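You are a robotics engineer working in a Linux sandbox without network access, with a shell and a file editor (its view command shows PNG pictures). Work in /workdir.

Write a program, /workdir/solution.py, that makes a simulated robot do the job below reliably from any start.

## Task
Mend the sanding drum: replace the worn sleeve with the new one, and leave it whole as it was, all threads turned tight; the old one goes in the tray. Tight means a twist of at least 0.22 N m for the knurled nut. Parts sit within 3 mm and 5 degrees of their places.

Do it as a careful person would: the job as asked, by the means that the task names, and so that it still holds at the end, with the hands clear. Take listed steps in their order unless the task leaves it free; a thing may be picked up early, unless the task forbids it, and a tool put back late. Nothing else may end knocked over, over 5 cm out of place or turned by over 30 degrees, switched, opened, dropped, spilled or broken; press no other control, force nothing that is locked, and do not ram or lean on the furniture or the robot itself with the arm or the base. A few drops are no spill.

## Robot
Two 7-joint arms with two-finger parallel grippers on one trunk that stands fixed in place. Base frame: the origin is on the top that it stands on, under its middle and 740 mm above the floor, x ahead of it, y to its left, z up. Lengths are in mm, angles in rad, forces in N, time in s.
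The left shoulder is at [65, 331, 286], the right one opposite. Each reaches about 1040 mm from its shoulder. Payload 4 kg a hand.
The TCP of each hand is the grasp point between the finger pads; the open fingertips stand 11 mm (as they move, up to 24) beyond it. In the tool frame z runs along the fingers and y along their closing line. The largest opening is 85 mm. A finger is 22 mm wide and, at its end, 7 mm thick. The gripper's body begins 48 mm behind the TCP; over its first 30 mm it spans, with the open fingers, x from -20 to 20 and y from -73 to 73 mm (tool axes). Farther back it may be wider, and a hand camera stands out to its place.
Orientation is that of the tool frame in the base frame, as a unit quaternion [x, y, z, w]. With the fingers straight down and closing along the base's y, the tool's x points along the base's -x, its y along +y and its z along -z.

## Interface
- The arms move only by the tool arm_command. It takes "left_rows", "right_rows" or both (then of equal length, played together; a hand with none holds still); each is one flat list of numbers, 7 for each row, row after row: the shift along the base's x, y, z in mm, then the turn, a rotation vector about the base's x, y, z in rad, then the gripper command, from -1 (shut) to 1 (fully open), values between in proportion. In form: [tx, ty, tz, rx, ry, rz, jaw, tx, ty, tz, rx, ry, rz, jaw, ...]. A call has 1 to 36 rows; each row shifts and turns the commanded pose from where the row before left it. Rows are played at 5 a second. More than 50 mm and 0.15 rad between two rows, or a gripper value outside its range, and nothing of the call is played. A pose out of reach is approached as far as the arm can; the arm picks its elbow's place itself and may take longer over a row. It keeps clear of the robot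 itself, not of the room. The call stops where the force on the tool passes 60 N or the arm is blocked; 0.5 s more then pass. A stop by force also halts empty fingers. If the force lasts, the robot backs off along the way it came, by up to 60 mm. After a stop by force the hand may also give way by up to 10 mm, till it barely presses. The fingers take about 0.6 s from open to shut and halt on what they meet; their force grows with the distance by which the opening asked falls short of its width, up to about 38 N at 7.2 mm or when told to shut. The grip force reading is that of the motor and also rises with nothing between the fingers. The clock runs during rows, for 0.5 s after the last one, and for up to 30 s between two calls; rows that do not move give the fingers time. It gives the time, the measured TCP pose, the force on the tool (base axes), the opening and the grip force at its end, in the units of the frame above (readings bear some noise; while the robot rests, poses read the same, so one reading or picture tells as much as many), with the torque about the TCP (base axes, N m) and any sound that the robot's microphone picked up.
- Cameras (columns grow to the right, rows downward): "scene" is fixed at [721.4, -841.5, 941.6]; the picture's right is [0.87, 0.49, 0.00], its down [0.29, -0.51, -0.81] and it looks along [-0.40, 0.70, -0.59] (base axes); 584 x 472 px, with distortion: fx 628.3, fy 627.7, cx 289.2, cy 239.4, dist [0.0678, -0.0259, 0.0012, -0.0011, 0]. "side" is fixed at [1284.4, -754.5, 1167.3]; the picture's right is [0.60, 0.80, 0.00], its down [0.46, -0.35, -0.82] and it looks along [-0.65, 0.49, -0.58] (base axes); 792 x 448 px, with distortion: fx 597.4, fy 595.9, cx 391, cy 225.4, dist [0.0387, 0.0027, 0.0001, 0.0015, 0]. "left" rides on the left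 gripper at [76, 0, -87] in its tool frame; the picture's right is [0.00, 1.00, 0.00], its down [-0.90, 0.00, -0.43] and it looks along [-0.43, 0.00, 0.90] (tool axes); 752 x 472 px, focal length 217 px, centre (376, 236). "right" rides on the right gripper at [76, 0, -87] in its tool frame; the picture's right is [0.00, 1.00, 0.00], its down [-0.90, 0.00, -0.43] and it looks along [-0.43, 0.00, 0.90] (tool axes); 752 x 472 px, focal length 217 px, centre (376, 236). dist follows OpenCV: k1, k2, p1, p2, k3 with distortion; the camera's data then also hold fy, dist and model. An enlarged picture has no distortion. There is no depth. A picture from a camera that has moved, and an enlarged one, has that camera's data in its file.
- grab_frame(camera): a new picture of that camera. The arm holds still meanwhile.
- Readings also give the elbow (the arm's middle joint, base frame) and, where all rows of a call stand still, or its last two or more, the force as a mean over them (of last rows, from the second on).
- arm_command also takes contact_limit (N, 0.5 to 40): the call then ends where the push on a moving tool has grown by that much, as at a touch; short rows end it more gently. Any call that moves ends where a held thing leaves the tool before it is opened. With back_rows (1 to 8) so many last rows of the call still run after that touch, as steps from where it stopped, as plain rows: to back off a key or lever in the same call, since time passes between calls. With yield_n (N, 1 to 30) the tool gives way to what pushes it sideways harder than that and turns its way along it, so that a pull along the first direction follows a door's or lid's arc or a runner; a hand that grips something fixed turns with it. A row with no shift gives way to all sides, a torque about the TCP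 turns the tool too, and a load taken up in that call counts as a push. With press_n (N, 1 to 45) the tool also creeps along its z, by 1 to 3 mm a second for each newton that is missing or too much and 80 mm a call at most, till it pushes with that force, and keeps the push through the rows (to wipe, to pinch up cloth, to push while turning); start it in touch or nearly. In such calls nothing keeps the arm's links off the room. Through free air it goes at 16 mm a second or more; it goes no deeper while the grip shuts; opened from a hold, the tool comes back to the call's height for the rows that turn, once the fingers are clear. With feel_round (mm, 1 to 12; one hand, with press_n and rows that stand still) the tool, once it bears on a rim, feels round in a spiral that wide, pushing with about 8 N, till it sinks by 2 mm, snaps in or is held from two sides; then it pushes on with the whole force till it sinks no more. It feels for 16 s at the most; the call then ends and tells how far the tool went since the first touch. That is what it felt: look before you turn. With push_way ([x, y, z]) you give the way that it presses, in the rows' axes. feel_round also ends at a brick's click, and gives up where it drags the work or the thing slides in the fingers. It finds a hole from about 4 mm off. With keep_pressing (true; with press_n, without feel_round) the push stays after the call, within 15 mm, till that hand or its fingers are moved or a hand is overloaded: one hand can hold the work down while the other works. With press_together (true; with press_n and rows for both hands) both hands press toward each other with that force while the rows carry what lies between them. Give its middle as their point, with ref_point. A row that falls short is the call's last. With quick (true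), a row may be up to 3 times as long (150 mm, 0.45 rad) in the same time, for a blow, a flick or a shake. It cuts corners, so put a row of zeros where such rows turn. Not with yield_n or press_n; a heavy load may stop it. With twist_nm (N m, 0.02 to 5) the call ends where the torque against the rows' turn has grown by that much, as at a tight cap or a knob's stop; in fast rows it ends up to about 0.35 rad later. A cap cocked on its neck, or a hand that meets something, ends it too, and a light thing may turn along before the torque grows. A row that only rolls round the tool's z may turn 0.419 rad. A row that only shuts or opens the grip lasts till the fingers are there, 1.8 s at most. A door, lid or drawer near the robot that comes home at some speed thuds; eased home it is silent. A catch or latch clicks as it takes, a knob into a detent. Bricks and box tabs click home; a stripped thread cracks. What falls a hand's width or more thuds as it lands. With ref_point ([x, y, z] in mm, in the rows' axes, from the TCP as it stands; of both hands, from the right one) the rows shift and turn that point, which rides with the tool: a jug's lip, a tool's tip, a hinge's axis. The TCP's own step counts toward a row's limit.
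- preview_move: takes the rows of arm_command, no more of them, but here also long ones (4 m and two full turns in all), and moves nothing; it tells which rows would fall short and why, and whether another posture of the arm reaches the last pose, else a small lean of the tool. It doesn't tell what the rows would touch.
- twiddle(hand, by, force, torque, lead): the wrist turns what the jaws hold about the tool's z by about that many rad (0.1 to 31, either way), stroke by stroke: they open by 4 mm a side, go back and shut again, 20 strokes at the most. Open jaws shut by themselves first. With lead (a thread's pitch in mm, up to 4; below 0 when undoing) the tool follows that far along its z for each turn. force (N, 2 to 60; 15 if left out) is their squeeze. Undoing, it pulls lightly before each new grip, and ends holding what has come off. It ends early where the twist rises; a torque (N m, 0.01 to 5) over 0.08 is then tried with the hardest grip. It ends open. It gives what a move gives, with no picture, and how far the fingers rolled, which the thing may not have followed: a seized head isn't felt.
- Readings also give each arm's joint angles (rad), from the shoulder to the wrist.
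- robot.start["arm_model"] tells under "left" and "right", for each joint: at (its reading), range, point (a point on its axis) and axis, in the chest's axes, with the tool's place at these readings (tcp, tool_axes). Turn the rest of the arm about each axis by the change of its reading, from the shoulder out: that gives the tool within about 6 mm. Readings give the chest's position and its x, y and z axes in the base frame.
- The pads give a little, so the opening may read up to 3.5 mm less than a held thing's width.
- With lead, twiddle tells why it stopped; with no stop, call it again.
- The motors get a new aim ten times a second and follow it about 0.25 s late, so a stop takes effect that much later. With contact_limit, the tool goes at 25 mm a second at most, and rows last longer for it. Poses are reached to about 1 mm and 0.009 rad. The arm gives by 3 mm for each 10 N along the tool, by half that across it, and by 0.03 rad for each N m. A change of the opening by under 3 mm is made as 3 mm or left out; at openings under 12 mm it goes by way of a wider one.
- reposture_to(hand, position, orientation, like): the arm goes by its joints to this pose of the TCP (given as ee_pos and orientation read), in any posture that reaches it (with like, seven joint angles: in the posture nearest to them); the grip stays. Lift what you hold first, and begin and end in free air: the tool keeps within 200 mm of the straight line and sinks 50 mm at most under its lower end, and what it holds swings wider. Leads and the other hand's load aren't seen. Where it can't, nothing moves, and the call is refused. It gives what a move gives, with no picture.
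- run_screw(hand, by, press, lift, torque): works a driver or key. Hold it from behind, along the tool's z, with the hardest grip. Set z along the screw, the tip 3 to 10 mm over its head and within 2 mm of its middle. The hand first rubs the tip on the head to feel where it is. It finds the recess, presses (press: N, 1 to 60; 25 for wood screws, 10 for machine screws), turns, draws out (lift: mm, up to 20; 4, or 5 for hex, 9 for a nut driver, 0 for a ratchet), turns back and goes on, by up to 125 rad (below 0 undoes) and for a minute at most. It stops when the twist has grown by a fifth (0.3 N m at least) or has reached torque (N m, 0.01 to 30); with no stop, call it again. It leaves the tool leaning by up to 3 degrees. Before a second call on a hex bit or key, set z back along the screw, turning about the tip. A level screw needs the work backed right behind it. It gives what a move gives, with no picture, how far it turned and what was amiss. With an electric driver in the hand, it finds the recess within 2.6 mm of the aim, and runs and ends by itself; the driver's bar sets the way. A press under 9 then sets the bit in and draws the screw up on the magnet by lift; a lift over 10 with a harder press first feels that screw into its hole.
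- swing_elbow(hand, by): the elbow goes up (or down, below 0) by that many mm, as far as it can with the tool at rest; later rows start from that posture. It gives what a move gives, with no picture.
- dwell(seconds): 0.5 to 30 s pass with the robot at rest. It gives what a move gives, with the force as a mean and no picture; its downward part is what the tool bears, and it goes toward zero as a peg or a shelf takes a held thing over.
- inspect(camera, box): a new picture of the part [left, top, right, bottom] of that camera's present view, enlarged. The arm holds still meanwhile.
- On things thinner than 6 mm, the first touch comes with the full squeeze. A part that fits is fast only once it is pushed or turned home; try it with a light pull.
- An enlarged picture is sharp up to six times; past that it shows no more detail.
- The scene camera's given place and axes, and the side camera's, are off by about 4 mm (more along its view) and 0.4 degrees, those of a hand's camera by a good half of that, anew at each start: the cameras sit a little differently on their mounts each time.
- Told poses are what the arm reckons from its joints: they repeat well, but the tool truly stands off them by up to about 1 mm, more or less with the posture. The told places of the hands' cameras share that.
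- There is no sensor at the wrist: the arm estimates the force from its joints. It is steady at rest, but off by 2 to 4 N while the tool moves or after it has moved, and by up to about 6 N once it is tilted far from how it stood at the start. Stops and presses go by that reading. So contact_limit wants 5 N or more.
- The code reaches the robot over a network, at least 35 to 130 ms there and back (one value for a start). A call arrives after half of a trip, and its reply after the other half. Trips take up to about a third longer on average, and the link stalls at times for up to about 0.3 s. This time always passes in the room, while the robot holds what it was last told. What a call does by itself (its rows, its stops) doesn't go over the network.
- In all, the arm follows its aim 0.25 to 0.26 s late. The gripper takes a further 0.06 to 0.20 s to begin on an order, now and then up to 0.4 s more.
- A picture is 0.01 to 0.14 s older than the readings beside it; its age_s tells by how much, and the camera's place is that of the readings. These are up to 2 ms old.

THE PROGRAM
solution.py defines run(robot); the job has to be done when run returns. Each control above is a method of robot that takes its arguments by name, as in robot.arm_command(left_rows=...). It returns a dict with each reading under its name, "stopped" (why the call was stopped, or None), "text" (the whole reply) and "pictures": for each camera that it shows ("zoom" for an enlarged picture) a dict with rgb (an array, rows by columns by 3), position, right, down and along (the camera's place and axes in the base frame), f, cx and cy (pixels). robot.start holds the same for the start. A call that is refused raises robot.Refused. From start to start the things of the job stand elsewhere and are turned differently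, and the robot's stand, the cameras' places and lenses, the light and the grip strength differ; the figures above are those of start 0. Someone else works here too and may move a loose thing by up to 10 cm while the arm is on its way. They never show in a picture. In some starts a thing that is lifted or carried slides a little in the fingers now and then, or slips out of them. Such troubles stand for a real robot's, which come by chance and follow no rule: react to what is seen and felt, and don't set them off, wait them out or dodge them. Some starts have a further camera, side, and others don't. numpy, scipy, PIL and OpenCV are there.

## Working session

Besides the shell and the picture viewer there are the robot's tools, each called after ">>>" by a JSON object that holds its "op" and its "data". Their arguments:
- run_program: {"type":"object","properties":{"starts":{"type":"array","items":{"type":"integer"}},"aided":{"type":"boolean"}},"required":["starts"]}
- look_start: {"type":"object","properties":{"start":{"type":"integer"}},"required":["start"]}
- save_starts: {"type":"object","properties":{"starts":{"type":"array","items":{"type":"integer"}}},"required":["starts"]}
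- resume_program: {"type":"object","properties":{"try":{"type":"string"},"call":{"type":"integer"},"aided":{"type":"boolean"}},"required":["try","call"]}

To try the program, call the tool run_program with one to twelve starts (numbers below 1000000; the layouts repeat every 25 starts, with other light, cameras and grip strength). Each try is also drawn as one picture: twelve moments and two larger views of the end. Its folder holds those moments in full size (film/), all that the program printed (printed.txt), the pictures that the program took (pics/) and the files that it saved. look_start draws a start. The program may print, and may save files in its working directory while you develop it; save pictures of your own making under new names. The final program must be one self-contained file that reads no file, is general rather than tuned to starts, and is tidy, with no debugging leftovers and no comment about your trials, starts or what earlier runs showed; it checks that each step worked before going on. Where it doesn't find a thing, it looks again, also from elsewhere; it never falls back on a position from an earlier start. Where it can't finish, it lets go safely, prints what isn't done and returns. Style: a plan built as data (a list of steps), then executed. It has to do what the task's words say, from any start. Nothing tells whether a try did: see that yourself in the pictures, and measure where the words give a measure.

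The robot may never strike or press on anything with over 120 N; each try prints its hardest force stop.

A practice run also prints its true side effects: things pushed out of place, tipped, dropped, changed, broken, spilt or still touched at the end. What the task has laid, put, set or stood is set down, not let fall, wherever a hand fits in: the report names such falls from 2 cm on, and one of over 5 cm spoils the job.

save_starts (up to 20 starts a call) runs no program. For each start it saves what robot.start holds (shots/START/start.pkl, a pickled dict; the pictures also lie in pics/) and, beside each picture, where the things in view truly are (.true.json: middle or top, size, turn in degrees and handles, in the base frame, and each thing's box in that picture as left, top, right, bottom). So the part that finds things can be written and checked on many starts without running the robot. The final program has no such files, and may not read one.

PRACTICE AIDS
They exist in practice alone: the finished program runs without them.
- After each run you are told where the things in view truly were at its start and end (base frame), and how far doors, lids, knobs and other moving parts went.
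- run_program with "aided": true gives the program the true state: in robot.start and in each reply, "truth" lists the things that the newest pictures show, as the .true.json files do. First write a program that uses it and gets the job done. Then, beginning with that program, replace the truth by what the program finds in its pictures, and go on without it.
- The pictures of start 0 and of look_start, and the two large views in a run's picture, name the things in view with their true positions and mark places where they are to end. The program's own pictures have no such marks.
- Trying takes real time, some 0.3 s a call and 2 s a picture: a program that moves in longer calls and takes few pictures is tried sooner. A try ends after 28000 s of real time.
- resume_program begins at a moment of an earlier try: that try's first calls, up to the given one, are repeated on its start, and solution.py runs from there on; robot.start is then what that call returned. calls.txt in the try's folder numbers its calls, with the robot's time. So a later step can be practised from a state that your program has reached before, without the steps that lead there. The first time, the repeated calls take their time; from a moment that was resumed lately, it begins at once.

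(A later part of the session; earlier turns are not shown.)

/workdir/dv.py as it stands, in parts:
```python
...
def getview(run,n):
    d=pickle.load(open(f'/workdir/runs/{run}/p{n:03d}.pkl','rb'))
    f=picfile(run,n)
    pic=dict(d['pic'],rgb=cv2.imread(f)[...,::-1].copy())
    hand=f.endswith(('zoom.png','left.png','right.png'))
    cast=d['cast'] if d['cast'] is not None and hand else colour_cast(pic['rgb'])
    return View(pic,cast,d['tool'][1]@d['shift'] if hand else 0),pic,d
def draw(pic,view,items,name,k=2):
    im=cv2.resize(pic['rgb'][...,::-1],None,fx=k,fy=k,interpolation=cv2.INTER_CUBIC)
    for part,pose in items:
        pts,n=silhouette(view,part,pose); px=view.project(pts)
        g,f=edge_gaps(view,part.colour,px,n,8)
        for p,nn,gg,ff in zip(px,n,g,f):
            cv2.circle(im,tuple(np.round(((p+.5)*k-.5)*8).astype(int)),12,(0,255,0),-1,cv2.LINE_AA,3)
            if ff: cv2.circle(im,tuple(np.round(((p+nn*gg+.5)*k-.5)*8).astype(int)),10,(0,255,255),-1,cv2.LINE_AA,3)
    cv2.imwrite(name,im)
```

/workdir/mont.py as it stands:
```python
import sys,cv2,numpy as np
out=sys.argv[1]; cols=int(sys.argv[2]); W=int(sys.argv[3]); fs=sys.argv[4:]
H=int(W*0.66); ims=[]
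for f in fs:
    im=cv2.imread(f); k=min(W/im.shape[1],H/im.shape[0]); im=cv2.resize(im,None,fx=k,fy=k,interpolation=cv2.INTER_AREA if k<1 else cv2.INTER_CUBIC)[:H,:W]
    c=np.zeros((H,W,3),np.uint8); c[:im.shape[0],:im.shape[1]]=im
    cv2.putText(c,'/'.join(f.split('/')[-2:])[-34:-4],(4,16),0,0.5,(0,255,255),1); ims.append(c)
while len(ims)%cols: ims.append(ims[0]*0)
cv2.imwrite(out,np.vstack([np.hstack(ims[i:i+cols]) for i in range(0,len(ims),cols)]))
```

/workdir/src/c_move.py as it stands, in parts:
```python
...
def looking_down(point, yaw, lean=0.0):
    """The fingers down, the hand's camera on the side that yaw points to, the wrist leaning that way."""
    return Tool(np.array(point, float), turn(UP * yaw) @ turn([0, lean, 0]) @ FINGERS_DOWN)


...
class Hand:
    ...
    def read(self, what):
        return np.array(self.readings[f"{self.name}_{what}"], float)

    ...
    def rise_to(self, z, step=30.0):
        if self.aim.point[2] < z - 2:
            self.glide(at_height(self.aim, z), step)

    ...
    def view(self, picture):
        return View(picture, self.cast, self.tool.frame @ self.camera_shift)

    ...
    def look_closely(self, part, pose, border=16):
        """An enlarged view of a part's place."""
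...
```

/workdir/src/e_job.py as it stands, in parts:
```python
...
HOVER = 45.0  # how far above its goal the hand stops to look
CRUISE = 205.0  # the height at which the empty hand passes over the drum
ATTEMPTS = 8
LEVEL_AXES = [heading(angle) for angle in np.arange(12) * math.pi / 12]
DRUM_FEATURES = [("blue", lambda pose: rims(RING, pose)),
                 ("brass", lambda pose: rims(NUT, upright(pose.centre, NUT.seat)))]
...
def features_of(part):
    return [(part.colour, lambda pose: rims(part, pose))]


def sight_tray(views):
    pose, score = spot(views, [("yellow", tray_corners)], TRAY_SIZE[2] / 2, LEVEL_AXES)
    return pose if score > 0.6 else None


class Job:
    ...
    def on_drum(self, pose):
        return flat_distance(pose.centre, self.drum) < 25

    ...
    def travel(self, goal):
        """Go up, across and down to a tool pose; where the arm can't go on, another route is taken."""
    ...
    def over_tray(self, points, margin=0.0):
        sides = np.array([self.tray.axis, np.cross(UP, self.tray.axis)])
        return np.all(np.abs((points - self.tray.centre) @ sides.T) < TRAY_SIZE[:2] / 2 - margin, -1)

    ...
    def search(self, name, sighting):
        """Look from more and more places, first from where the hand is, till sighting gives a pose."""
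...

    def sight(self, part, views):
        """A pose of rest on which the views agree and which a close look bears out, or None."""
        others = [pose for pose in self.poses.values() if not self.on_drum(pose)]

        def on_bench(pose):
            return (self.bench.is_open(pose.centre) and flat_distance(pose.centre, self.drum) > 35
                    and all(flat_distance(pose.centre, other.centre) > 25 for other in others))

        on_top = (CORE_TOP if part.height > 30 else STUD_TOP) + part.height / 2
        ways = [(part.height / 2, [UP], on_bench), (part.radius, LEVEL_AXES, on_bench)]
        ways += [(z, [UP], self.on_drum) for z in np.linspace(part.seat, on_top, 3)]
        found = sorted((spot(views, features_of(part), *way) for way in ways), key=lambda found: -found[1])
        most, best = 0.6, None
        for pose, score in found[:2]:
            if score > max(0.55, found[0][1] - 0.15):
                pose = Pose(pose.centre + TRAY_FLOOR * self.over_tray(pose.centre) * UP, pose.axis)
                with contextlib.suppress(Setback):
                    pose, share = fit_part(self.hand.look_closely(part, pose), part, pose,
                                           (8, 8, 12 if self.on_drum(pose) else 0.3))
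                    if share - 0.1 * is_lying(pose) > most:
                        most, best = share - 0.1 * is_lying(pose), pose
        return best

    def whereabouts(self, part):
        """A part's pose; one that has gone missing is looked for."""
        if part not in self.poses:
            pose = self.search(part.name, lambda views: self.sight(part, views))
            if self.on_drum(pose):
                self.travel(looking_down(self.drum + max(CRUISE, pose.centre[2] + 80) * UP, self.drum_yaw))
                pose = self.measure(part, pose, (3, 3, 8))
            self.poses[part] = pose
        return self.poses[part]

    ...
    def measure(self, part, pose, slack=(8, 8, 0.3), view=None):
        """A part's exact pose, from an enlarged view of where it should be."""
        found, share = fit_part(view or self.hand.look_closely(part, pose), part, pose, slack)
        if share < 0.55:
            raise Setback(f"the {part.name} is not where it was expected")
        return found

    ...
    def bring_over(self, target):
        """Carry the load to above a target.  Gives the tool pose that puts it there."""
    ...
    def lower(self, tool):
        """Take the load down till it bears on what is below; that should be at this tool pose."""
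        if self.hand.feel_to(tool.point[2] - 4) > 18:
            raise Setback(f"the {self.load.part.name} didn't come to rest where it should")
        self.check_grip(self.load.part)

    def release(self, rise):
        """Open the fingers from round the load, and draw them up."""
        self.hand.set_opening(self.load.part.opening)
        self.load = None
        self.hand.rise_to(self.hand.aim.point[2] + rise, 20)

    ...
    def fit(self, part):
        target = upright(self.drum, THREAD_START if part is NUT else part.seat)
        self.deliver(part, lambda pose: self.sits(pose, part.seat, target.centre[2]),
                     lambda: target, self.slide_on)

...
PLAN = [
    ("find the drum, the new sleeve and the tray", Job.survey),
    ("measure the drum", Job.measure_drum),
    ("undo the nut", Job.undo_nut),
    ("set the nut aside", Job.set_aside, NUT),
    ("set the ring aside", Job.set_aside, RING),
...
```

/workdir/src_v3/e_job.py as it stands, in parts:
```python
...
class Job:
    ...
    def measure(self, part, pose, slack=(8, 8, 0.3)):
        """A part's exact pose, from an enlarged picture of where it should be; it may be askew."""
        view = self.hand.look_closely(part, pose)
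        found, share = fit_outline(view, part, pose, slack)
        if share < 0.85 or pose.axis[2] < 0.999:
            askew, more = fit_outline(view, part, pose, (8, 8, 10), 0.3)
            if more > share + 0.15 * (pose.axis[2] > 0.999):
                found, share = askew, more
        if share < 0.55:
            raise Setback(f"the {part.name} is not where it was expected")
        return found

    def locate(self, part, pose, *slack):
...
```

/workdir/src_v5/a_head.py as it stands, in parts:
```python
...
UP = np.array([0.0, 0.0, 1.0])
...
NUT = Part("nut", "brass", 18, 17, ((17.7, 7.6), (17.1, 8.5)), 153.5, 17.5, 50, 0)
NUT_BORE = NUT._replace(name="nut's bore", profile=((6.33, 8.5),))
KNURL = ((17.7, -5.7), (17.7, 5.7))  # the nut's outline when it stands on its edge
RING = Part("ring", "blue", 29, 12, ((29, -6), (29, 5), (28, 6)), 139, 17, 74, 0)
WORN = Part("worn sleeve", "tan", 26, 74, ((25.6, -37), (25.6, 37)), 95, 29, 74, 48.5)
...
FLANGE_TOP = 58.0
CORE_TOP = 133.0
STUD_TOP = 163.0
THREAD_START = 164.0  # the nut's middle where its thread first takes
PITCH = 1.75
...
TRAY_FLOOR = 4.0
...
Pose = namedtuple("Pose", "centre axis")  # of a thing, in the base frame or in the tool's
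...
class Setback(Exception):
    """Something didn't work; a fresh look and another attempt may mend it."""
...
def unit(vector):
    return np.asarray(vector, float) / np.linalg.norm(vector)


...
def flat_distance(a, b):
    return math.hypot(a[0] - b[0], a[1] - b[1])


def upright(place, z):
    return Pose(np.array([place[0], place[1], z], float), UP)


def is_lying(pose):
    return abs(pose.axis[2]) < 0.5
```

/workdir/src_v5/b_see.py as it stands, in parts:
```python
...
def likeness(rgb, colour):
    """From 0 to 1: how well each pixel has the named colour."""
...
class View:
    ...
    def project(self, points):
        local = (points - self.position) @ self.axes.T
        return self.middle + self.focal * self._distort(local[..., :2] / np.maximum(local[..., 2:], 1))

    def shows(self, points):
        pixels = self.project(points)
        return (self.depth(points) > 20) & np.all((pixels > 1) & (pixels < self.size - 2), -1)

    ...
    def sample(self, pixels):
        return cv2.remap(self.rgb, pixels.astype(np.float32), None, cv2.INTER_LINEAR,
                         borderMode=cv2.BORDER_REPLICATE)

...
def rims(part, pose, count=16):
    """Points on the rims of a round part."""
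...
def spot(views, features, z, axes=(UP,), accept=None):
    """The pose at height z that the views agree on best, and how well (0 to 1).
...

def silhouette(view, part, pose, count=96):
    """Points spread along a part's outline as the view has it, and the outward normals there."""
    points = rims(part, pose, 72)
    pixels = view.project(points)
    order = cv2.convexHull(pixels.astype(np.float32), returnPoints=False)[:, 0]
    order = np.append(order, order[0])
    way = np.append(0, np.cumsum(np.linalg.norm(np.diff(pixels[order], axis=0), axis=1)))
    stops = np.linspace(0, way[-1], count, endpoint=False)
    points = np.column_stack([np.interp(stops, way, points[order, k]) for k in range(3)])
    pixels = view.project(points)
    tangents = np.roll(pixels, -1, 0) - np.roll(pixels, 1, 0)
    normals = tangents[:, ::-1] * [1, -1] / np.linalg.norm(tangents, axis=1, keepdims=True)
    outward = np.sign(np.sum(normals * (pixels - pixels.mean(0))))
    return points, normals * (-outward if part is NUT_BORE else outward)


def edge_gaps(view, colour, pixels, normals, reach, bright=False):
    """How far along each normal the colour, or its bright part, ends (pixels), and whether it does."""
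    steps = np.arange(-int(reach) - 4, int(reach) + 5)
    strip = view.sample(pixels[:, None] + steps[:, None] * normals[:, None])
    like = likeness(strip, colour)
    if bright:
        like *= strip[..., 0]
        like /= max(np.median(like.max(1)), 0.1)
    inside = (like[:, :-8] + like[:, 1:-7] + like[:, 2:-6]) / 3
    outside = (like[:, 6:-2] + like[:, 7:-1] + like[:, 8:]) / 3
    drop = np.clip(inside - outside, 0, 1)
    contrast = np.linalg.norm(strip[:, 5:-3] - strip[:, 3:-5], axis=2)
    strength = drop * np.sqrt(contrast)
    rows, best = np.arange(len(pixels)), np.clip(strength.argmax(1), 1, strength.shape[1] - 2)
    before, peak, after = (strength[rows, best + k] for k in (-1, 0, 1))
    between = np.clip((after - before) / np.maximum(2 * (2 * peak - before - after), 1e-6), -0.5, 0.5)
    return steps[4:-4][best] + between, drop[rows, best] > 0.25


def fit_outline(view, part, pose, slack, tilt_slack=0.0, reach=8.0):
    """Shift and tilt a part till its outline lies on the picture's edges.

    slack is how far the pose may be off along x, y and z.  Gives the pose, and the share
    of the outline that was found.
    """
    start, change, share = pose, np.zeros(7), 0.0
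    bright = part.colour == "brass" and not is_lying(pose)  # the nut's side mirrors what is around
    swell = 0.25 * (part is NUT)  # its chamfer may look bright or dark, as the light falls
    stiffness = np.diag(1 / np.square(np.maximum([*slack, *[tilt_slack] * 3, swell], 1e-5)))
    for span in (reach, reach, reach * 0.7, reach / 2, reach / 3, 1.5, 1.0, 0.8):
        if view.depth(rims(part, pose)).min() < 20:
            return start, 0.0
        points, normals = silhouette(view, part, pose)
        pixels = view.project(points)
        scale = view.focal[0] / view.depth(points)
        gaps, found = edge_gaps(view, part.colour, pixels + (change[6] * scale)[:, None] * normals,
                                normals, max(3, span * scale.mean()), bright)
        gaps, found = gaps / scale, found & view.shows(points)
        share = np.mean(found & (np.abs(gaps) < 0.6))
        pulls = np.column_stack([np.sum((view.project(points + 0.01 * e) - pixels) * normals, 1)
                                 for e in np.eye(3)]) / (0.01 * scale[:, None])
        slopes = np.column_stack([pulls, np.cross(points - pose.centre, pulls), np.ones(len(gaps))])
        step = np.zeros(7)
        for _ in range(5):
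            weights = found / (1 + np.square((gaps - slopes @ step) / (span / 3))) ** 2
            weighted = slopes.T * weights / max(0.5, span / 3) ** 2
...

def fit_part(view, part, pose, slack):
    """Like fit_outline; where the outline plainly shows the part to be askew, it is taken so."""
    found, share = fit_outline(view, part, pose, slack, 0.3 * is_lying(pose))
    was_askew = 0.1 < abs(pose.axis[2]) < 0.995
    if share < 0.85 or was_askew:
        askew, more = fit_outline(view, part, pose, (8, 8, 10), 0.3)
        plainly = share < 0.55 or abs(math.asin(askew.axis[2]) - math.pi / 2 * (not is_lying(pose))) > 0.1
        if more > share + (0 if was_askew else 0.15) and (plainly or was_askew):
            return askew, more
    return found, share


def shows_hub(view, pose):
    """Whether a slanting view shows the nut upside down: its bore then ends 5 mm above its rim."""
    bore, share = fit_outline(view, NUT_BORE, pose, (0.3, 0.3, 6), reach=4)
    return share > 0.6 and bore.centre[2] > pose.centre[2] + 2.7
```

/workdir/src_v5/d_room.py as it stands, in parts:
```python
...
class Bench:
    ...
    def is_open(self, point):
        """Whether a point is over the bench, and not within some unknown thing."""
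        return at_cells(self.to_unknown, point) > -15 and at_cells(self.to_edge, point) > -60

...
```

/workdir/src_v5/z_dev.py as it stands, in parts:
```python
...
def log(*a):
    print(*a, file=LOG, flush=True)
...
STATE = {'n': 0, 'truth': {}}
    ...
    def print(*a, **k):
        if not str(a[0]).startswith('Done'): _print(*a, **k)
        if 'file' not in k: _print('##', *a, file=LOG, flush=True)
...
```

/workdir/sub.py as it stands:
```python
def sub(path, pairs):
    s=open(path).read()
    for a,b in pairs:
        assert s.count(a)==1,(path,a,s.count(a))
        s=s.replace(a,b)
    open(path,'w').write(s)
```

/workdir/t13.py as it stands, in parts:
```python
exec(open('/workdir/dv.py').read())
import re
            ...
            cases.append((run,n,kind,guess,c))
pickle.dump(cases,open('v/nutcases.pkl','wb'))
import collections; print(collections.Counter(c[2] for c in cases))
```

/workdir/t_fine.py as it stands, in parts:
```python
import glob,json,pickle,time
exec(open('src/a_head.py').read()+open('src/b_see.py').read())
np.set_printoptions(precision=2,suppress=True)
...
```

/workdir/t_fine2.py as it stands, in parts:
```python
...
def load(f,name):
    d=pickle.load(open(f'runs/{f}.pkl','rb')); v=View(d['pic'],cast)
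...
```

```bash
cd /workdir && cat > t14.py <<'E'
exec(open('/workdir/dv.py').read())
import collections,inspect
P=dict(light=0.3,tone=0.06,prof=0)
P.update({k:float(v) for k,v in (a.split('=') for a in sys.argv[1:])})
FACE=NUT._replace(profile=((12,8.5),))
src=open('src/b_see.py').read()
src=src[src.index('def edge_gaps'):src.index('def fit_part')].replace('edge_gaps','edge_gaps2').replace('fit_outline','fit2')
src=src.replace("""        like *= strip[..., 0]
        like /= max(np.median(like.max(1)), 0.1)
""","""        like *= matches(strip,bright)
""").replace("    if bright:","    if bright is not False:").replace("scale.mean()), bright)","scale.mean()), bright and np.median(view.sample(view.project(rims(FACE,pose,32))[None])[0],0))")
exec(src)
def matches(rgb,face):
    change=np.log((rgb+0.05)/(face+0.05))
    light=change[...,:2].mean(-1)
    return 1/(1+(light/P['light'])**2+((change[...,0]-change[...,1])/P['tone'])**2+((change[...,2]-light)/(6*P['tone']))**2)
cases=pickle.load(open('v/nutcases.pkl','rb'))
seen=collections.Counter(); res=collections.defaultdict(list)
for run,n,kind,guess,c in cases:
    seen[kind]+=1
    if kind=='thread' and seen[kind]%4: continue
    v=getview(run,n)[0]
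    a={'thread':((0.2,0.2,8),0),'hand':((5,5,5),0.1)}.get(kind.split('_')[0],((8,8,0.3),0))
    if kind=='thread' and flat_distance(guess,c)>2.5: a=((8,8,8),0)
    p=Pose(guess,UP)
    o,so=fit_outline(v,NUT,p,*a); w,sw=fit2(v,NUT,p,*a)
    bo=fit_outline(v,NUT_BORE,o,(2,2,2),0.05,1.5)[1]; bw=fit2(v,NUT_BORE,w,(2,2,2),0.05,1.5)[1]
    res[kind].append((so,sw,np.linalg.norm(o.centre-c),np.linalg.norm(w.centre-c),np.linalg.norm(o.centre-w.centre),w.centre[2]-o.centre[2],bo,bw,int(run.split('start')[1]),n))
for k,r in res.items():
    r=np.array(r); print(k,len(r),' share old/new, err old/new, diff, dz, bore old/new')
    print(np.percentile(r[:,:8],[0,5,50,95,100],axis=0))
pickle.dump(dict(res),open('v/res.pkl','wb'))
E
python t14.py
```

```text
thread 231  share old/new, err old/new, diff, dz, bore old/new
[[ 0.84  0.35  0.32  0.33  0.01 -0.14  0.49  0.85]
 [ 0.88  0.7   0.53  0.54  0.02 -0.09  0.56  0.89]
 [ 0.92  0.81  1.03  1.1   0.06 -0.02  0.95  1.  ]
 [ 1.    0.92  1.68  1.79  0.99  0.99  1.    1.  ]
 [ 1.    0.97  2.19  2.55  1.7   1.67  1.    1.  ]]
hand 230  share old/new, err old/new, diff, dz, bore old/new
[[ 0.69  0.23  0.68  0.23  0.05 -1.52  0.82  0.54]
 [ 0.88  0.47  0.95  0.7   0.23 -1.3   0.94  0.79]
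 [ 0.95  0.89  1.8   2.62  1.56 -0.9   1.    1.  ]
 [ 0.98  0.96  2.81  4.13  2.11  1.15  1.    1.  ]
 [ 0.99  1.    3.94  4.69  3.22  1.65  1.    1.  ]]
bench 160  share old/new, err old/new, diff, dz, bore old/new
[[ 0.53  0.28  0.49  0.52  0.01 -0.09  0.79  0.58]
 [ 0.97  0.67  0.6   0.64  0.02 -0.09  1.    1.  ]
 [ 1.    0.92  1.08  1.18  0.12 -0.02  1.    1.  ]
 [ 1.    1.    2.14  2.2   0.8   0.    1.    1.  ]
 [ 1.    1.    9.73  9.74  0.91  0.05  1.    1.  ]]
false 50  share old/new, err old/new, diff, dz, bore old/new
[[  0.     0.    55.19  51.68   0.    -0.02   0.     0.  ]
 [  0.     0.   343.67 341.43   0.    -0.01   0.     0.  ]
 [  0.2    0.   354.28 350.46   4.28  -0.     0.12   0.  ]
 [  0.28   0.22 363.98 362.14  11.43   0.01   0.31   0.21]
 [  0.36   0.34 393.88 397.96  14.18   0.01   0.31   0.41]]
bench_flip 5  share old/new, err old/new, diff, dz, bore old/new
[[ 0.65  0.57  2.54  2.55  0.05 -0.02  1.    1.  ]
 [ 0.65  0.57  2.58  2.6   0.05 -0.01  1.    1.  ]
 [ 1.    0.76  3.06  3.11  0.12 -0.01  1.    1.  ]
 [ 1.    0.81 10.74 10.83  0.26 -0.    1.    1.  ]
 [ 1.    0.81 10.75 10.85  0.29 -0.    1.    1.  ]]
hand_flip 1  share old/new, err old/new, diff, dz, bore old/new
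[[ 0.93  0.69  5.66  7.09  1.99 -1.31  1.    1.  ]
 [ 0.93  0.69  5.66  7.09  1.99 -1.31  1.    1.  ]
 [ 0.93  0.69  5.66  7.09  1.99 -1.31  1.    1.  ]
 [ 0.93  0.69  5.66  7.09  1.99 -1.31  1.    1.  ]
 [ 0.93  0.69  5.66  7.09  1.99 -1.31  1.    1.  ]]
tray 21  share old/new, err old/new, diff, dz, bore old/new
[[ 0.1   0.82  0.79  0.78  0.25 -0.09  0.04  0.99]
 [ 0.14  0.98  0.91  0.79  0.35 -0.08  0.12  1.  ]
 [ 0.44  1.    2.65  1.49  1.37 -0.04  0.83  1.  ]
 [ 0.57  1.    6.79  2.44  6.23 -0.03  1.    1.  ]
 [ 0.58  1.    8.92  2.68  8.77 -0.03  1.    1.  ]]
```

```bash
cd /workdir && sed -i 's/w,sw=fit2(v,NUT,p,\*a)/w,sw=fit2(v,NUT._replace(profile=((P["prof"],8.5),)),p,*a)/; s/\[0,5,50,95,100\]/[0,5,50,95]/' t14.py && (python t14.py prof=17.1 > v/o1 & python t14.py prof=17.1 light=0.5 tone=0.1 > v/o2; wait); paste v/o1 v/o2 | grep -v flip | head -25
```

```text
thread 231  share old/new, err old/new, diff, dz, bore old/new	thread 231  share old/new, err old/new, diff, dz, bore old/new
[[ 0.84  0.38  0.32  0.3   0.04 -0.76  0.49  0.85]	[[ 0.84  0.62  0.32  0.29  0.05 -0.75  0.49  0.78]
 [ 0.88  0.65  0.53  0.52  0.09 -0.04  0.56  0.89]	 [ 0.88  0.71  0.53  0.49  0.09  0.01  0.56  0.81]
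 [ 0.92  0.79  1.03  0.99  0.18  0.15  0.95  1.  ]	 [ 0.92  0.75  1.03  1.    0.22  0.2   0.95  1.  ]
 [ 1.    0.93  1.68  1.61  0.35  0.33  1.    1.  ]]	 [ 1.    0.89  1.68  1.64  0.4   0.39  1.    1.  ]]
hand 230  share old/new, err old/new, diff, dz, bore old/new	hand 230  share old/new, err old/new, diff, dz, bore old/new
[[0.69 0.25 0.68 0.21 0.05 0.03 0.82 0.54]	[[ 0.69  0.43  0.68  0.2   0.16 -0.    0.82  0.73]
 [0.88 0.48 0.95 0.49 0.77 0.6  0.94 0.78]	 [ 0.88  0.67  0.95  0.58  1.03  0.78  0.94  0.99]
 [0.95 0.9  1.8  1.2  1.34 1.03 1.   1.  ]	 [ 0.95  0.88  1.8   1.18  1.84  1.31  1.    1.  ]
 [0.98 0.97 2.81 2.12 3.17 2.27 1.   1.  ]]	 [ 0.98  0.95  2.81  2.26  3.02  2.1   1.    1.  ]]
bench 160  share old/new, err old/new, diff, dz, bore old/new	bench 160  share old/new, err old/new, diff, dz, bore old/new
[[ 0.53  0.29  0.49  0.56  0.07 -0.18  0.79  0.58]	[[ 0.53  0.43  0.49  0.58  0.15 -0.13  0.79  0.79]
 [ 0.97  0.61  0.6   0.67  0.15 -0.16  1.    1.  ]	 [ 0.97  0.59  0.6   0.68  0.22 -0.12  1.    1.  ]
 [ 1.    0.82  1.08  1.18  0.29 -0.08  1.    1.  ]	 [ 1.    0.73  1.08  1.26  0.3  -0.03  1.    1.  ]
 [ 1.    0.97  2.14  2.13  1.    0.07  1.    1.  ]]	 [ 1.    0.92  2.14  2.53  1.15  0.08  1.    1.  ]]
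false 50  share old/new, err old/new, diff, dz, bore old/new	false 50  share old/new, err old/new, diff, dz, bore old/new
[[  0.     0.    55.19  51.68   0.    -0.01   0.     0.  ]	[[  0.     0.    55.19  51.68   0.    -0.01   0.     0.  ]
 [  0.     0.   343.67 344.36   0.    -0.01   0.     0.  ]	 [  0.     0.   343.67 341.18   0.    -0.01   0.     0.  ]
 [  0.2    0.   354.28 350.47   3.76  -0.     0.12   0.  ]	 [  0.2    0.   354.28 350.65   2.93  -0.     0.12   0.  ]
 [  0.28   0.25 363.98 362.14  11.1    0.01   0.31   0.31]]	 [  0.28   0.28 363.98 363.91  11.87   0.01   0.31   0.27]]
[[ 0.65  0.53  2.54  2.88  0.21 -0.01  1.    1.  ]	[[ 0.65  0.51  2.54  2.87  0.16 -0.02  1.    1.  ]
 [ 0.65  0.54  2.58  2.89  0.24 -0.    1.    1.  ]	 [ 0.65  0.53  2.58  2.87  0.21 -0.02  1.    1.  ]
 [ 1.    0.71  3.06  3.56  0.5   0.01  1.    1.  ]	 [ 1.    0.83  3.06  3.56  0.51  0.02  1.    1.  ]
 [ 1.    0.8  10.74 11.08  0.67  0.02  1.    1.  ]]	 [ 1.    0.93 10.74 11.07  0.64  0.06  1.    1.  ]]
[[ 0.93  0.72  5.66 11.64  7.5  -4.3   1.    0.54]	[[0.93 0.84 5.66 5.33 0.46 0.34 1.   1.  ]
```

```bash
cd /workdir && python - <<'E'
from sub import sub
sub('src/a_head.py',[
('''NUT_BORE = NUT._replace(name="nut's bore", profile=((6.33, 8.5),))
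''','''NUT_BORE = NUT._replace(name="nut's bore", profile=((6.33, 8.5),))
NUT_FACE = NUT._replace(name="nut's face", profile=((17.1, 8.5),))
'''),
('''CORE_TOP = 133.0
''','''CORE_TOP = 133.0
RING_TOP = 145.0
'''),
])
sub('src/b_see.py',[
('''def silhouette(view''','''def darkest_dot(views, middle):
    """The place near a point where the views show a dark dot with brass or yellow all round it."""
    steps = np.arange(-130, 131, 2.0)
    points = middle + np.stack(np.meshgrid(steps, steps, [0.0]), -1)[:, :, 0]
    circle = (np.abs(np.hypot(*np.mgrid[-6:7, -6:7]) - 5.5) < 0.5).astype(np.uint8)
    darkness = np.zeros(points.shape[:2])
    for view in views:
        rgb = view.sample(view.project(points))
        around = cv2.erode(rgb[..., 0] * likeness(rgb, "brass"), circle)
        darkness += np.clip(1 - (rgb[..., 0] + 0.02) / (around + 0.02), 0, 1) * view.shows(points)
    return points.reshape(-1, 3)[np.argmax(cv2.blur(darkness, (3, 3)))]


def silhouette(view'''),
('''def edge_gaps(view, colour, pixels, normals, reach, bright=False):
    """How far along each normal the colour, or its bright part, ends (pixels), and whether it does."""
    steps = np.arange(-int(reach) - 4, int(reach) + 5)
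    strip = view.sample(pixels[:, None] + steps[:, None] * normals[:, None])
    like = likeness(strip, colour)
    if bright:
        like *= strip[..., 0]
        like /= max(np.median(like.max(1)), 0.1)
''','''def belonging(view, part, pose, rgb):
    """From 0 to 1: how well rows of pixels suit the surface that a part's outline bounds."""
    like = likeness(rgb, part.colour)
    if part is NUT_FACE:  # only its very shade tells it from the yellow tray
        spots = rims(part._replace(profile=((12, 8.5),)), pose, 32)
        shade = np.median(view.sample(view.project(spots)[None])[0], 0)
        red, green, blue = np.moveaxis(np.log((rgb + 0.05) / (shade + 0.05)), -1, 0)
        light = (red + green) / 2
        like /= 1 + np.sum(np.square([light / 0.3, (red - green) / 0.06, (blue - light) / 0.36]), 0)
    elif part.colour == "brass" and not is_lying(pose):  # the nut's darker side is left out
        like *= rgb[..., 0]
        like /= max(np.median(like.max(1)), 0.1)
    return like


def edge_gaps(view, part, pose, pixels, normals, reach):
    """How far along each normal a part's surface ends (pixels), and whether it does."""
    steps = np.arange(-int(reach) - 4, int(reach) + 5)
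    strip = view.sample(pixels[:, None] + steps[:, None] * normals[:, None])
    like = belonging(view, part, pose, strip)
'''),
('''    bright = part.colour == "brass" and not is_lying(pose)  # the nut's side mirrors what is around
''',''),
('''        gaps, found = edge_gaps(view, part.colour, pixels + (change[6] * scale)[:, None] * normals,
                                normals, max(3, span * scale.mean()), bright)
''','''        gaps, found = edge_gaps(view, part, pose, pixels + (change[6] * scale)[:, None] * normals,
                                normals, max(3, span * scale.mean()))
'''),
('''            return askew, more
    return found, share
''','''            found, share = askew, more
    if part is NUT and share < 0.85 and not is_lying(pose):
        return max((found, share), fit_part(view, NUT_FACE, pose, slack), key=lambda fit: fit[1])
    return found, share
'''),
])
s=open('src/e_job.py').read()
a=s.index('    def sight(self, part, views):'); b=s.index('    def whereabouts(')
s=s[:a]+'''    def rests(self, part, taken):
        """The ways in which a part can come to rest: its height, its axes and a test of its place."""
        def on_bench(pose):
            return (self.bench.is_open(pose.centre) and flat_distance(pose.centre, self.drum) > 35
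                    and all(flat_distance(pose.centre, other.centre) > 25 for other in taken))

        on_top = (CORE_TOP if part.height > 30 else STUD_TOP) + part.height / 2
        ways = [(part.height / 2, [UP], on_bench), (part.radius, LEVEL_AXES, on_bench)]
        ways += [(z, [UP], self.on_drum) for z in np.linspace(part.seat, on_top, 3)]
        return ways + [(RING_TOP + part.radius, LEVEL_AXES, self.on_drum)] * (part is NUT)

    def confirm(self, part, poses):
        """Of some guesses at a part's pose, the one that a close look bears out best, or None."""
        most, best = 0.6, None
        for pose in poses:
            pose = Pose(pose.centre + TRAY_FLOOR * self.over_tray(pose.centre) * UP, pose.axis)
            with contextlib.suppress(Setback):
                pose, share = fit_part(self.hand.look_closely(part, pose), part, pose,
                                       (8, 8, 12 if self.on_drum(pose) else 0.3))
                if share - 0.1 * is_lying(pose) > most:
                    most, best = share - 0.1 * is_lying(pose), pose
        return best

    def sight(self, part, views):
        """A part's pose of rest, from these views and a close look; or None."""
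        self.tray = sight_tray(views) or self.tray
        taken = [pose for pose in self.poses.values() if not self.on_drum(pose)]
        for _ in range(2):
            found = [spot(views, features_of(part), *way) for way in self.rests(part, taken)]
            enough = max(0.55, max(score for _, score in found) - 0.15)
            likely = [pose for pose, score in found if score > enough]
            if pose := self.confirm(part, likely):
                return pose
            taken += likely
        if part is NUT:  # in or at the yellow tray, it stands out only by its bore
            dot = darkest_dot(views, self.tray.centre - 8 * UP)
            return self.confirm(part, [upright(dot, part.height / 2)])
        return None

'''+s[b:]
s=s.replace("return flat_distance(pose.centre, self.drum) < 25","return flat_distance(pose.centre, self.drum) < 30")
open('src/e_job.py','w').write(s)
sub('dv.py',[("edge_gaps(view,part.colour,px,n,8)","edge_gaps(view,part,pose,px,n,8)")])
E
cat > t15.py <<'E'
exec(open('/workdir/dv.py').read())
import re,collections
def grabs(run,marker):
    L=open(f'runs/{run}/log.txt').read().split(marker)[1].split('\n')
    return [int(l.split()[0]) for l in L if re.search(r'grab_frame',l)]
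for run,marker,tray,true in (('040_start111','lost its load',(140,-90),(202,-46)),('041_start96','## PLACED',(140,-90),(177,-84)),('041_start101','## PLACED',(140,-90),(174,-84)),('041_start104','## PLACED',(140,-90),(121,-42))):
    vs=[getview(run,n)[0] for n in grabs(run,marker)[:7]]
    print(run)
    for k in range(2,len(vs)+1):
        t=sight_tray(vs[:k]); c=t.centre if t else np.array([*tray,20.])
        print('  ',k,t and t.centre,darkest_dot(vs[:k],c-8*UP)[:2]-true)
cases=pickle.load(open('v/nutcases.pkl','rb'))
res=collections.defaultdict(list)
for run,n,kind,guess,c in cases:
    if kind not in('tray','false','bench_flip','bench'): continue
    v=getview(run,n)[0]
    p,s=fit_part(v,NUT,Pose(guess,UP),(8,8,0.3))
    res[kind].append((s,np.linalg.norm(p.centre-c),p.axis[2],shows_hub(v,p) if s>0.5 else -1,fit_outline(v,NUT_BORE,p,(0.3,0.3,6),reach=4)[1]))
for k,r in res.items(): print(k,len(r)); print(np.percentile(np.array(r,float),[0,10,50,90,100],axis=0))
for run,n,g in (('038_start87',215,(150.8,79.8,164)),('038_start87',219,(150.7,80,166.9)),('041_start102',78,(146.4,154,153.5)),('041_start102',79,(146.6,158.5,162.5))):
    v=getview(run,n)[0]; print(run,n,fit_part(v,NUT,Pose(np.array(g,float),UP),(0.5,0.5,8) if n==215 else (8,8,0.3 if n==219 else 12)))
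vs=[getview('041_start102',n)[0] for n in (75,77)]
p,s=spot(vs,features_of(NUT),163,LEVEL_AXES,lambda p:flat_distance(p.centre,(150,180))<30); print(p,s)
print(fit_part(getview('041_start102',79)[0],NUT,p,(8,8,12)))
E
python t15.py
```

```text
040_start111
   2 None [ 0. -2.]
   3 [ 138.09 -127.14   20.  ] [ 0.09 -3.14]
   4 [ 138.31 -127.52   20.  ] [ 0.31 -1.52]
   5 [ 138.38 -125.13   20.  ] [ 0.38 -3.13]
   6 [ 138.12 -126.54   20.  ] [ 0.12 -2.54]
   7 [ 138.07 -125.83   20.  ] [ 0.07 -1.83]
041_start96
   2 [139.62 -90.55  20.  ] [ 0.62 -2.55]
   3 [140.63 -88.52  20.  ] [ 1.63 -2.52]
   4 [139.54 -88.66  20.  ] [ 0.54 -0.66]
   5 [139.39 -88.6   20.  ] [ 0.39 -0.6 ]
   6 [139.34 -87.34  20.  ] [ 0.34 -1.34]
041_start101
   2 [137.92 -90.33  20.  ] [-2.08 -2.33]
   3 [139.06 -89.02  20.  ] [-0.94 -1.02]
   4 [137.82 -89.03  20.  ] [-2.18 -1.03]
   5 [138.76 -89.11  20.  ] [-1.24 -1.11]
   6 [138.7  -87.81  20.  ] [-1.3   0.19]
041_start104
   2 [138.2  -90.92  20.  ] [-2.8  -2.92]
   3 [138.99 -91.16  20.  ] [-2.01 -3.16]
   4 [138.09 -90.76  20.  ] [-0.91 -2.76]
   5 [138.74 -90.96  20.  ] [-2.26 -2.96]
   6 [139.08 -88.71  20.  ] [-1.92 -2.71]
bench 160
[[ 0.56  0.49  1.    0.    0.78]
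 [ 0.99  0.64  1.    0.    1.  ]
 [ 1.    1.08  1.    0.    1.  ]
 [ 1.    1.81  1.    0.    1.  ]
 [ 1.   10.06  1.    0.    1.  ]]
false 50
[[  0.    55.19   0.82  -1.     0.  ]
 [  0.   348.95   0.89  -1.     0.  ]
 [  0.22 353.71   1.    -1.     0.09]
 [  0.47 362.14   1.    -1.     0.3 ]
 [  0.61 392.38   1.     0.     0.34]]
bench_flip 5
[[ 0.65  2.54  1.    1.    1.  ]
 [ 0.66  2.62  1.    1.    1.  ]
 [ 1.    3.06  1.    1.    1.  ]
 [ 1.   10.73  1.    1.    1.  ]
 [ 1.   10.75  1.    1.    1.  ]]
tray 21
[[0.8  0.99 1.   0.   0.29]
 [0.99 1.06 1.   0.   0.41]
 [1.   1.51 1.   0.   0.92]
 [1.   2.38 1.   0.   1.  ]
 [1.   2.65 1.   0.   1.  ]]
038_start87 215 (Pose(centre=array([150.7 ,  80.08, 166.97]), axis=array([-0.,  0.,  1.])), np.float64(0.65625))
038_start87 219 (Pose(centre=array([148.9 ,  80.21, 166.9 ]), axis=array([-0., -0.,  1.])), np.float64(0.6979166666666666))
041_start102 78 (Pose(centre=array([147.26, 160.13, 160.5 ]), axis=array([-0.11, -0.6 ,  0.79])), np.float64(0.6354166666666666))
041_start102 79 (Pose(centre=array([146.75, 161.93, 164.76]), axis=array([-0.12, -0.61,  0.78])), np.float64(0.71875))
Pose(centre=array([146.82, 157.71, 163.  ]), axis=array([-0.05,  1.  ,  0.  ])) 0.8585290723342563
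(Pose(centre=array([146.65, 157.26, 165.4 ]), axis=array([ 0.06,  0.99, -0.1 ])), np.float64(0.7083333333333334))
```

```bash
cd /workdir && cat > t16.py <<'E'
exec(open('/workdir/dv.py').read())
fs=[]
p=Pose(np.array([146.82,157.71,163.]),unit([-0.05,1,0]))
for n in (79,82):
    v,pic,d=getview('041_start102',n); q,s=fit_part(v,NUT,p,(8,8,12)); print(q,s)
    draw(pic,v,[(NUT,q)],f'v/a{n}.png',1); fs.append(f'v/a{n}.png')
for n,g in ((215,(150.8,79.8,164)),(219,(150.7,80,166.9))):
    v,pic,d=getview('038_start87',n)
    for part in (NUT,NUT_FACE):
        q,s=fit_outline(v,part,Pose(np.array(g),UP),(8,8,10),0.3); print(n,part.name,q,s,fit_outline(v,NUT_BORE,q,(2,2,2),0.05,1.5)[1])
    draw(pic,v,[(NUT_FACE,q)],f'v/a{n}.png',1); fs.append(f'v/a{n}.png')
os.system('python mont.py m.png 2 600 '+' '.join(fs))
E
python t16.py; grep -h -A3 "whereabouts ((" runs/0[234]*/log.txt | grep "< whereabouts" | sed 's/np.float64//g; s/array//g' | awk -F'[][]' '{split($4,a,","); z=a[3]+0; if (z<0) z=-z; if (z<0.99) print $2 " | " $4}' | sort | uniq | head -30
```

```text
Pose(centre=array([146.65, 157.27, 165.4 ]), axis=array([ 0.06,  0.99, -0.1 ])) 0.7083333333333334
Pose(centre=array([147.94, 159.04, 164.33]), axis=array([0.08, 0.99, 0.1 ])) 0.7291666666666666
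215 nut Pose(centre=array([150.38,  79.81, 165.46]), axis=array([-0.04,  0.04,  1.  ])) 0.6979166666666666 0.03125
215 nut's face Pose(centre=array([153.77,  80.48, 169.17]), axis=array([-0.04, -0.01,  1.  ])) 0.6145833333333334 0.0625
219 nut Pose(centre=array([153.89,  79.77, 173.82]), axis=array([-0.17,  0.02,  0.99])) 0.8125 0.15625
219 nut's face Pose(centre=array([157.06,  79.62, 178.59]), axis=array([-0.17,  0.02,  0.99])) 0.71875 0.15625
```

View /workdir/m.png

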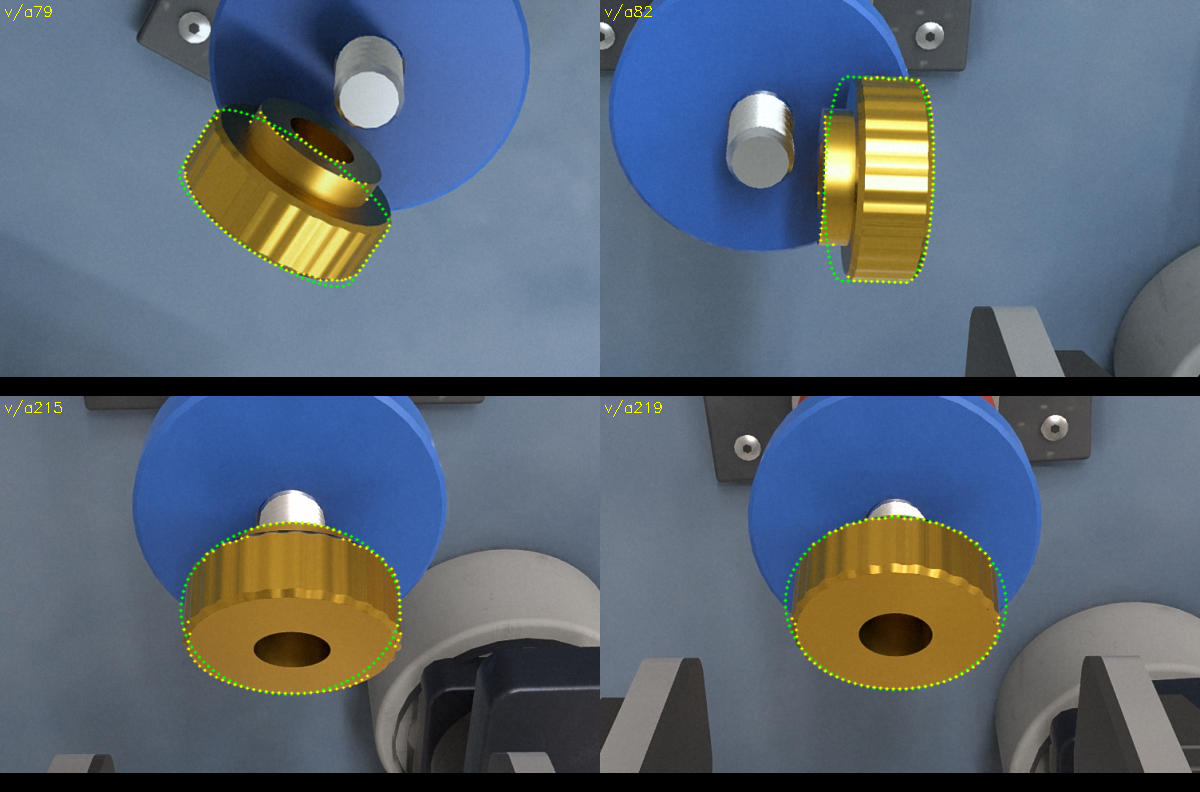

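```bash
cd /workdir && python - <<'E'
from sub import sub
sub('src/e_job.py',[
("        most, best = 0.6, None\n","        most, best = RECOGNISED, None\n"),
("""                if share - 0.1 * is_lying(pose) > most:
                    most, best = share - 0.1 * is_lying(pose), pose
""","""                share -= 0.1 * (pose.axis[2] < 0.99)  # a tilted outline fits chance edges more easily
                if share > most:
                    most, best = share, pose
"""),
("""        if share < 0.55:
            raise Setback(f"the {part.name} is not where""","""        if share < RECOGNISED:
            raise Setback(f"the {part.name} is not where"""),
("ATTEMPTS = 8\n","ATTEMPTS = 8\nRECOGNISED = 0.55  # the share of a part's outline that has to be seen\n"),
])
E
cat > dev_tray.py <<'E'


def dev_place(self):
    hand = self.hand
    a, b = self.tray.axis, np.cross(UP, self.tray.axis)
    if self.robot.start['clock'] == 0 and self.load and abs(self.tray.centre[0] - 140) < 10 and abs(self.tray.centre[1] + 90) < 10 and STATE.get('go'):
        pass
    k = int(abs(self.robot.start['left_ee_pos'][0]) * 10) % 3
    off = [0 * a, 42 * a + 20 * b, -35 * b][k]
    target = upright(self.tray.centre + off, TRAY_FLOOR + 8.5)
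    self.lower(self.bring_over(target))
    self.release(HOVER)
    log('## PLACED', target.centre)
    hand.rise_to(CRUISE)
    self.travel(looking_down(0.6 * self.drum + 0.4 * self.tray.centre + 205 * UP, self.drum_yaw))
PLAN.insert(3, ("dev", dev_place))
E
./build.sh
```

```text
1674 solution.py
```

>>> {"op": "run_program", "data": {"starts": [111,102], "aided": true}}

```text
start 111: the program ran to its end; ended at 520 s after 302 calls; force stops 0; side effects: none; picture: runs/042_start111/film.png
truly, at the start (base frame, mm): new sleeve middle [-2.0, 199.0, 37.0], turned -100.0 degrees; guide ring middle [150.0, 180.0, 139.0], turned 90.0 degrees; knurled nut middle [150.0, 180.0, 153.0], turned 90.0 degrees; worn sleeve middle [150.0, 180.0, 95.0], turned 90.0 degrees; tray top [140.0, -90.0, 4.0], turned 90.0 degrees
truly, at the end (base frame, mm): new sleeve middle [150.0, 179.0, 95.0], turned -40.0 degrees; guide ring middle [150.0, 180.0, 139.0], turned -44.0 degrees; knurled nut middle [150.0, 180.0, 153.0], turned 138.0 degrees; worn sleeve middle [138.0, -93.0, 41.0], turned 60.0 degrees; tray top [140.0, -90.0, 4.0], turned 90.0 degrees; tray middle [140.0, -90.0, 20.0], turned 90.0 degrees
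Setback while trying to undo the nut: the right arm stopped: it fell short of its aim.
Setback while trying to undo the nut: the nut is not in the fingers.
Setback while trying to put the ring back: the ring is not where it was expected.

start 102: the program ran to its end; ended at 462 s after 250 calls; force stops 0; side effects: none; picture: runs/042_start102/film.png
truly, at the start (base frame, mm): new sleeve middle [236.0, 287.0, 37.0], turned -65.0 degrees; guide ring middle [150.0, 180.0, 139.0], turned 90.0 degrees; knurled nut middle [150.0, 180.0, 153.0], turned 90.0 degrees; worn sleeve middle [150.0, 180.0, 95.0], turned 90.0 degrees; tray top [140.0, -90.0, 4.0], turned 90.0 degrees
truly, at the end (base frame, mm): new sleeve middle [150.0, 179.0, 95.0], turned -62.0 degrees; guide ring middle [150.0, 180.0, 139.0], turned 86.0 degrees; knurled nut middle [150.0, 180.0, 153.0], turned 152.0 degrees; worn sleeve middle [138.0, -88.0, 41.0], turned 60.0 degrees; tray top [140.0, -90.0, 4.0], turned 90.0 degrees; tray middle [140.0, -90.0, 20.0], turned 90.0 degrees
```

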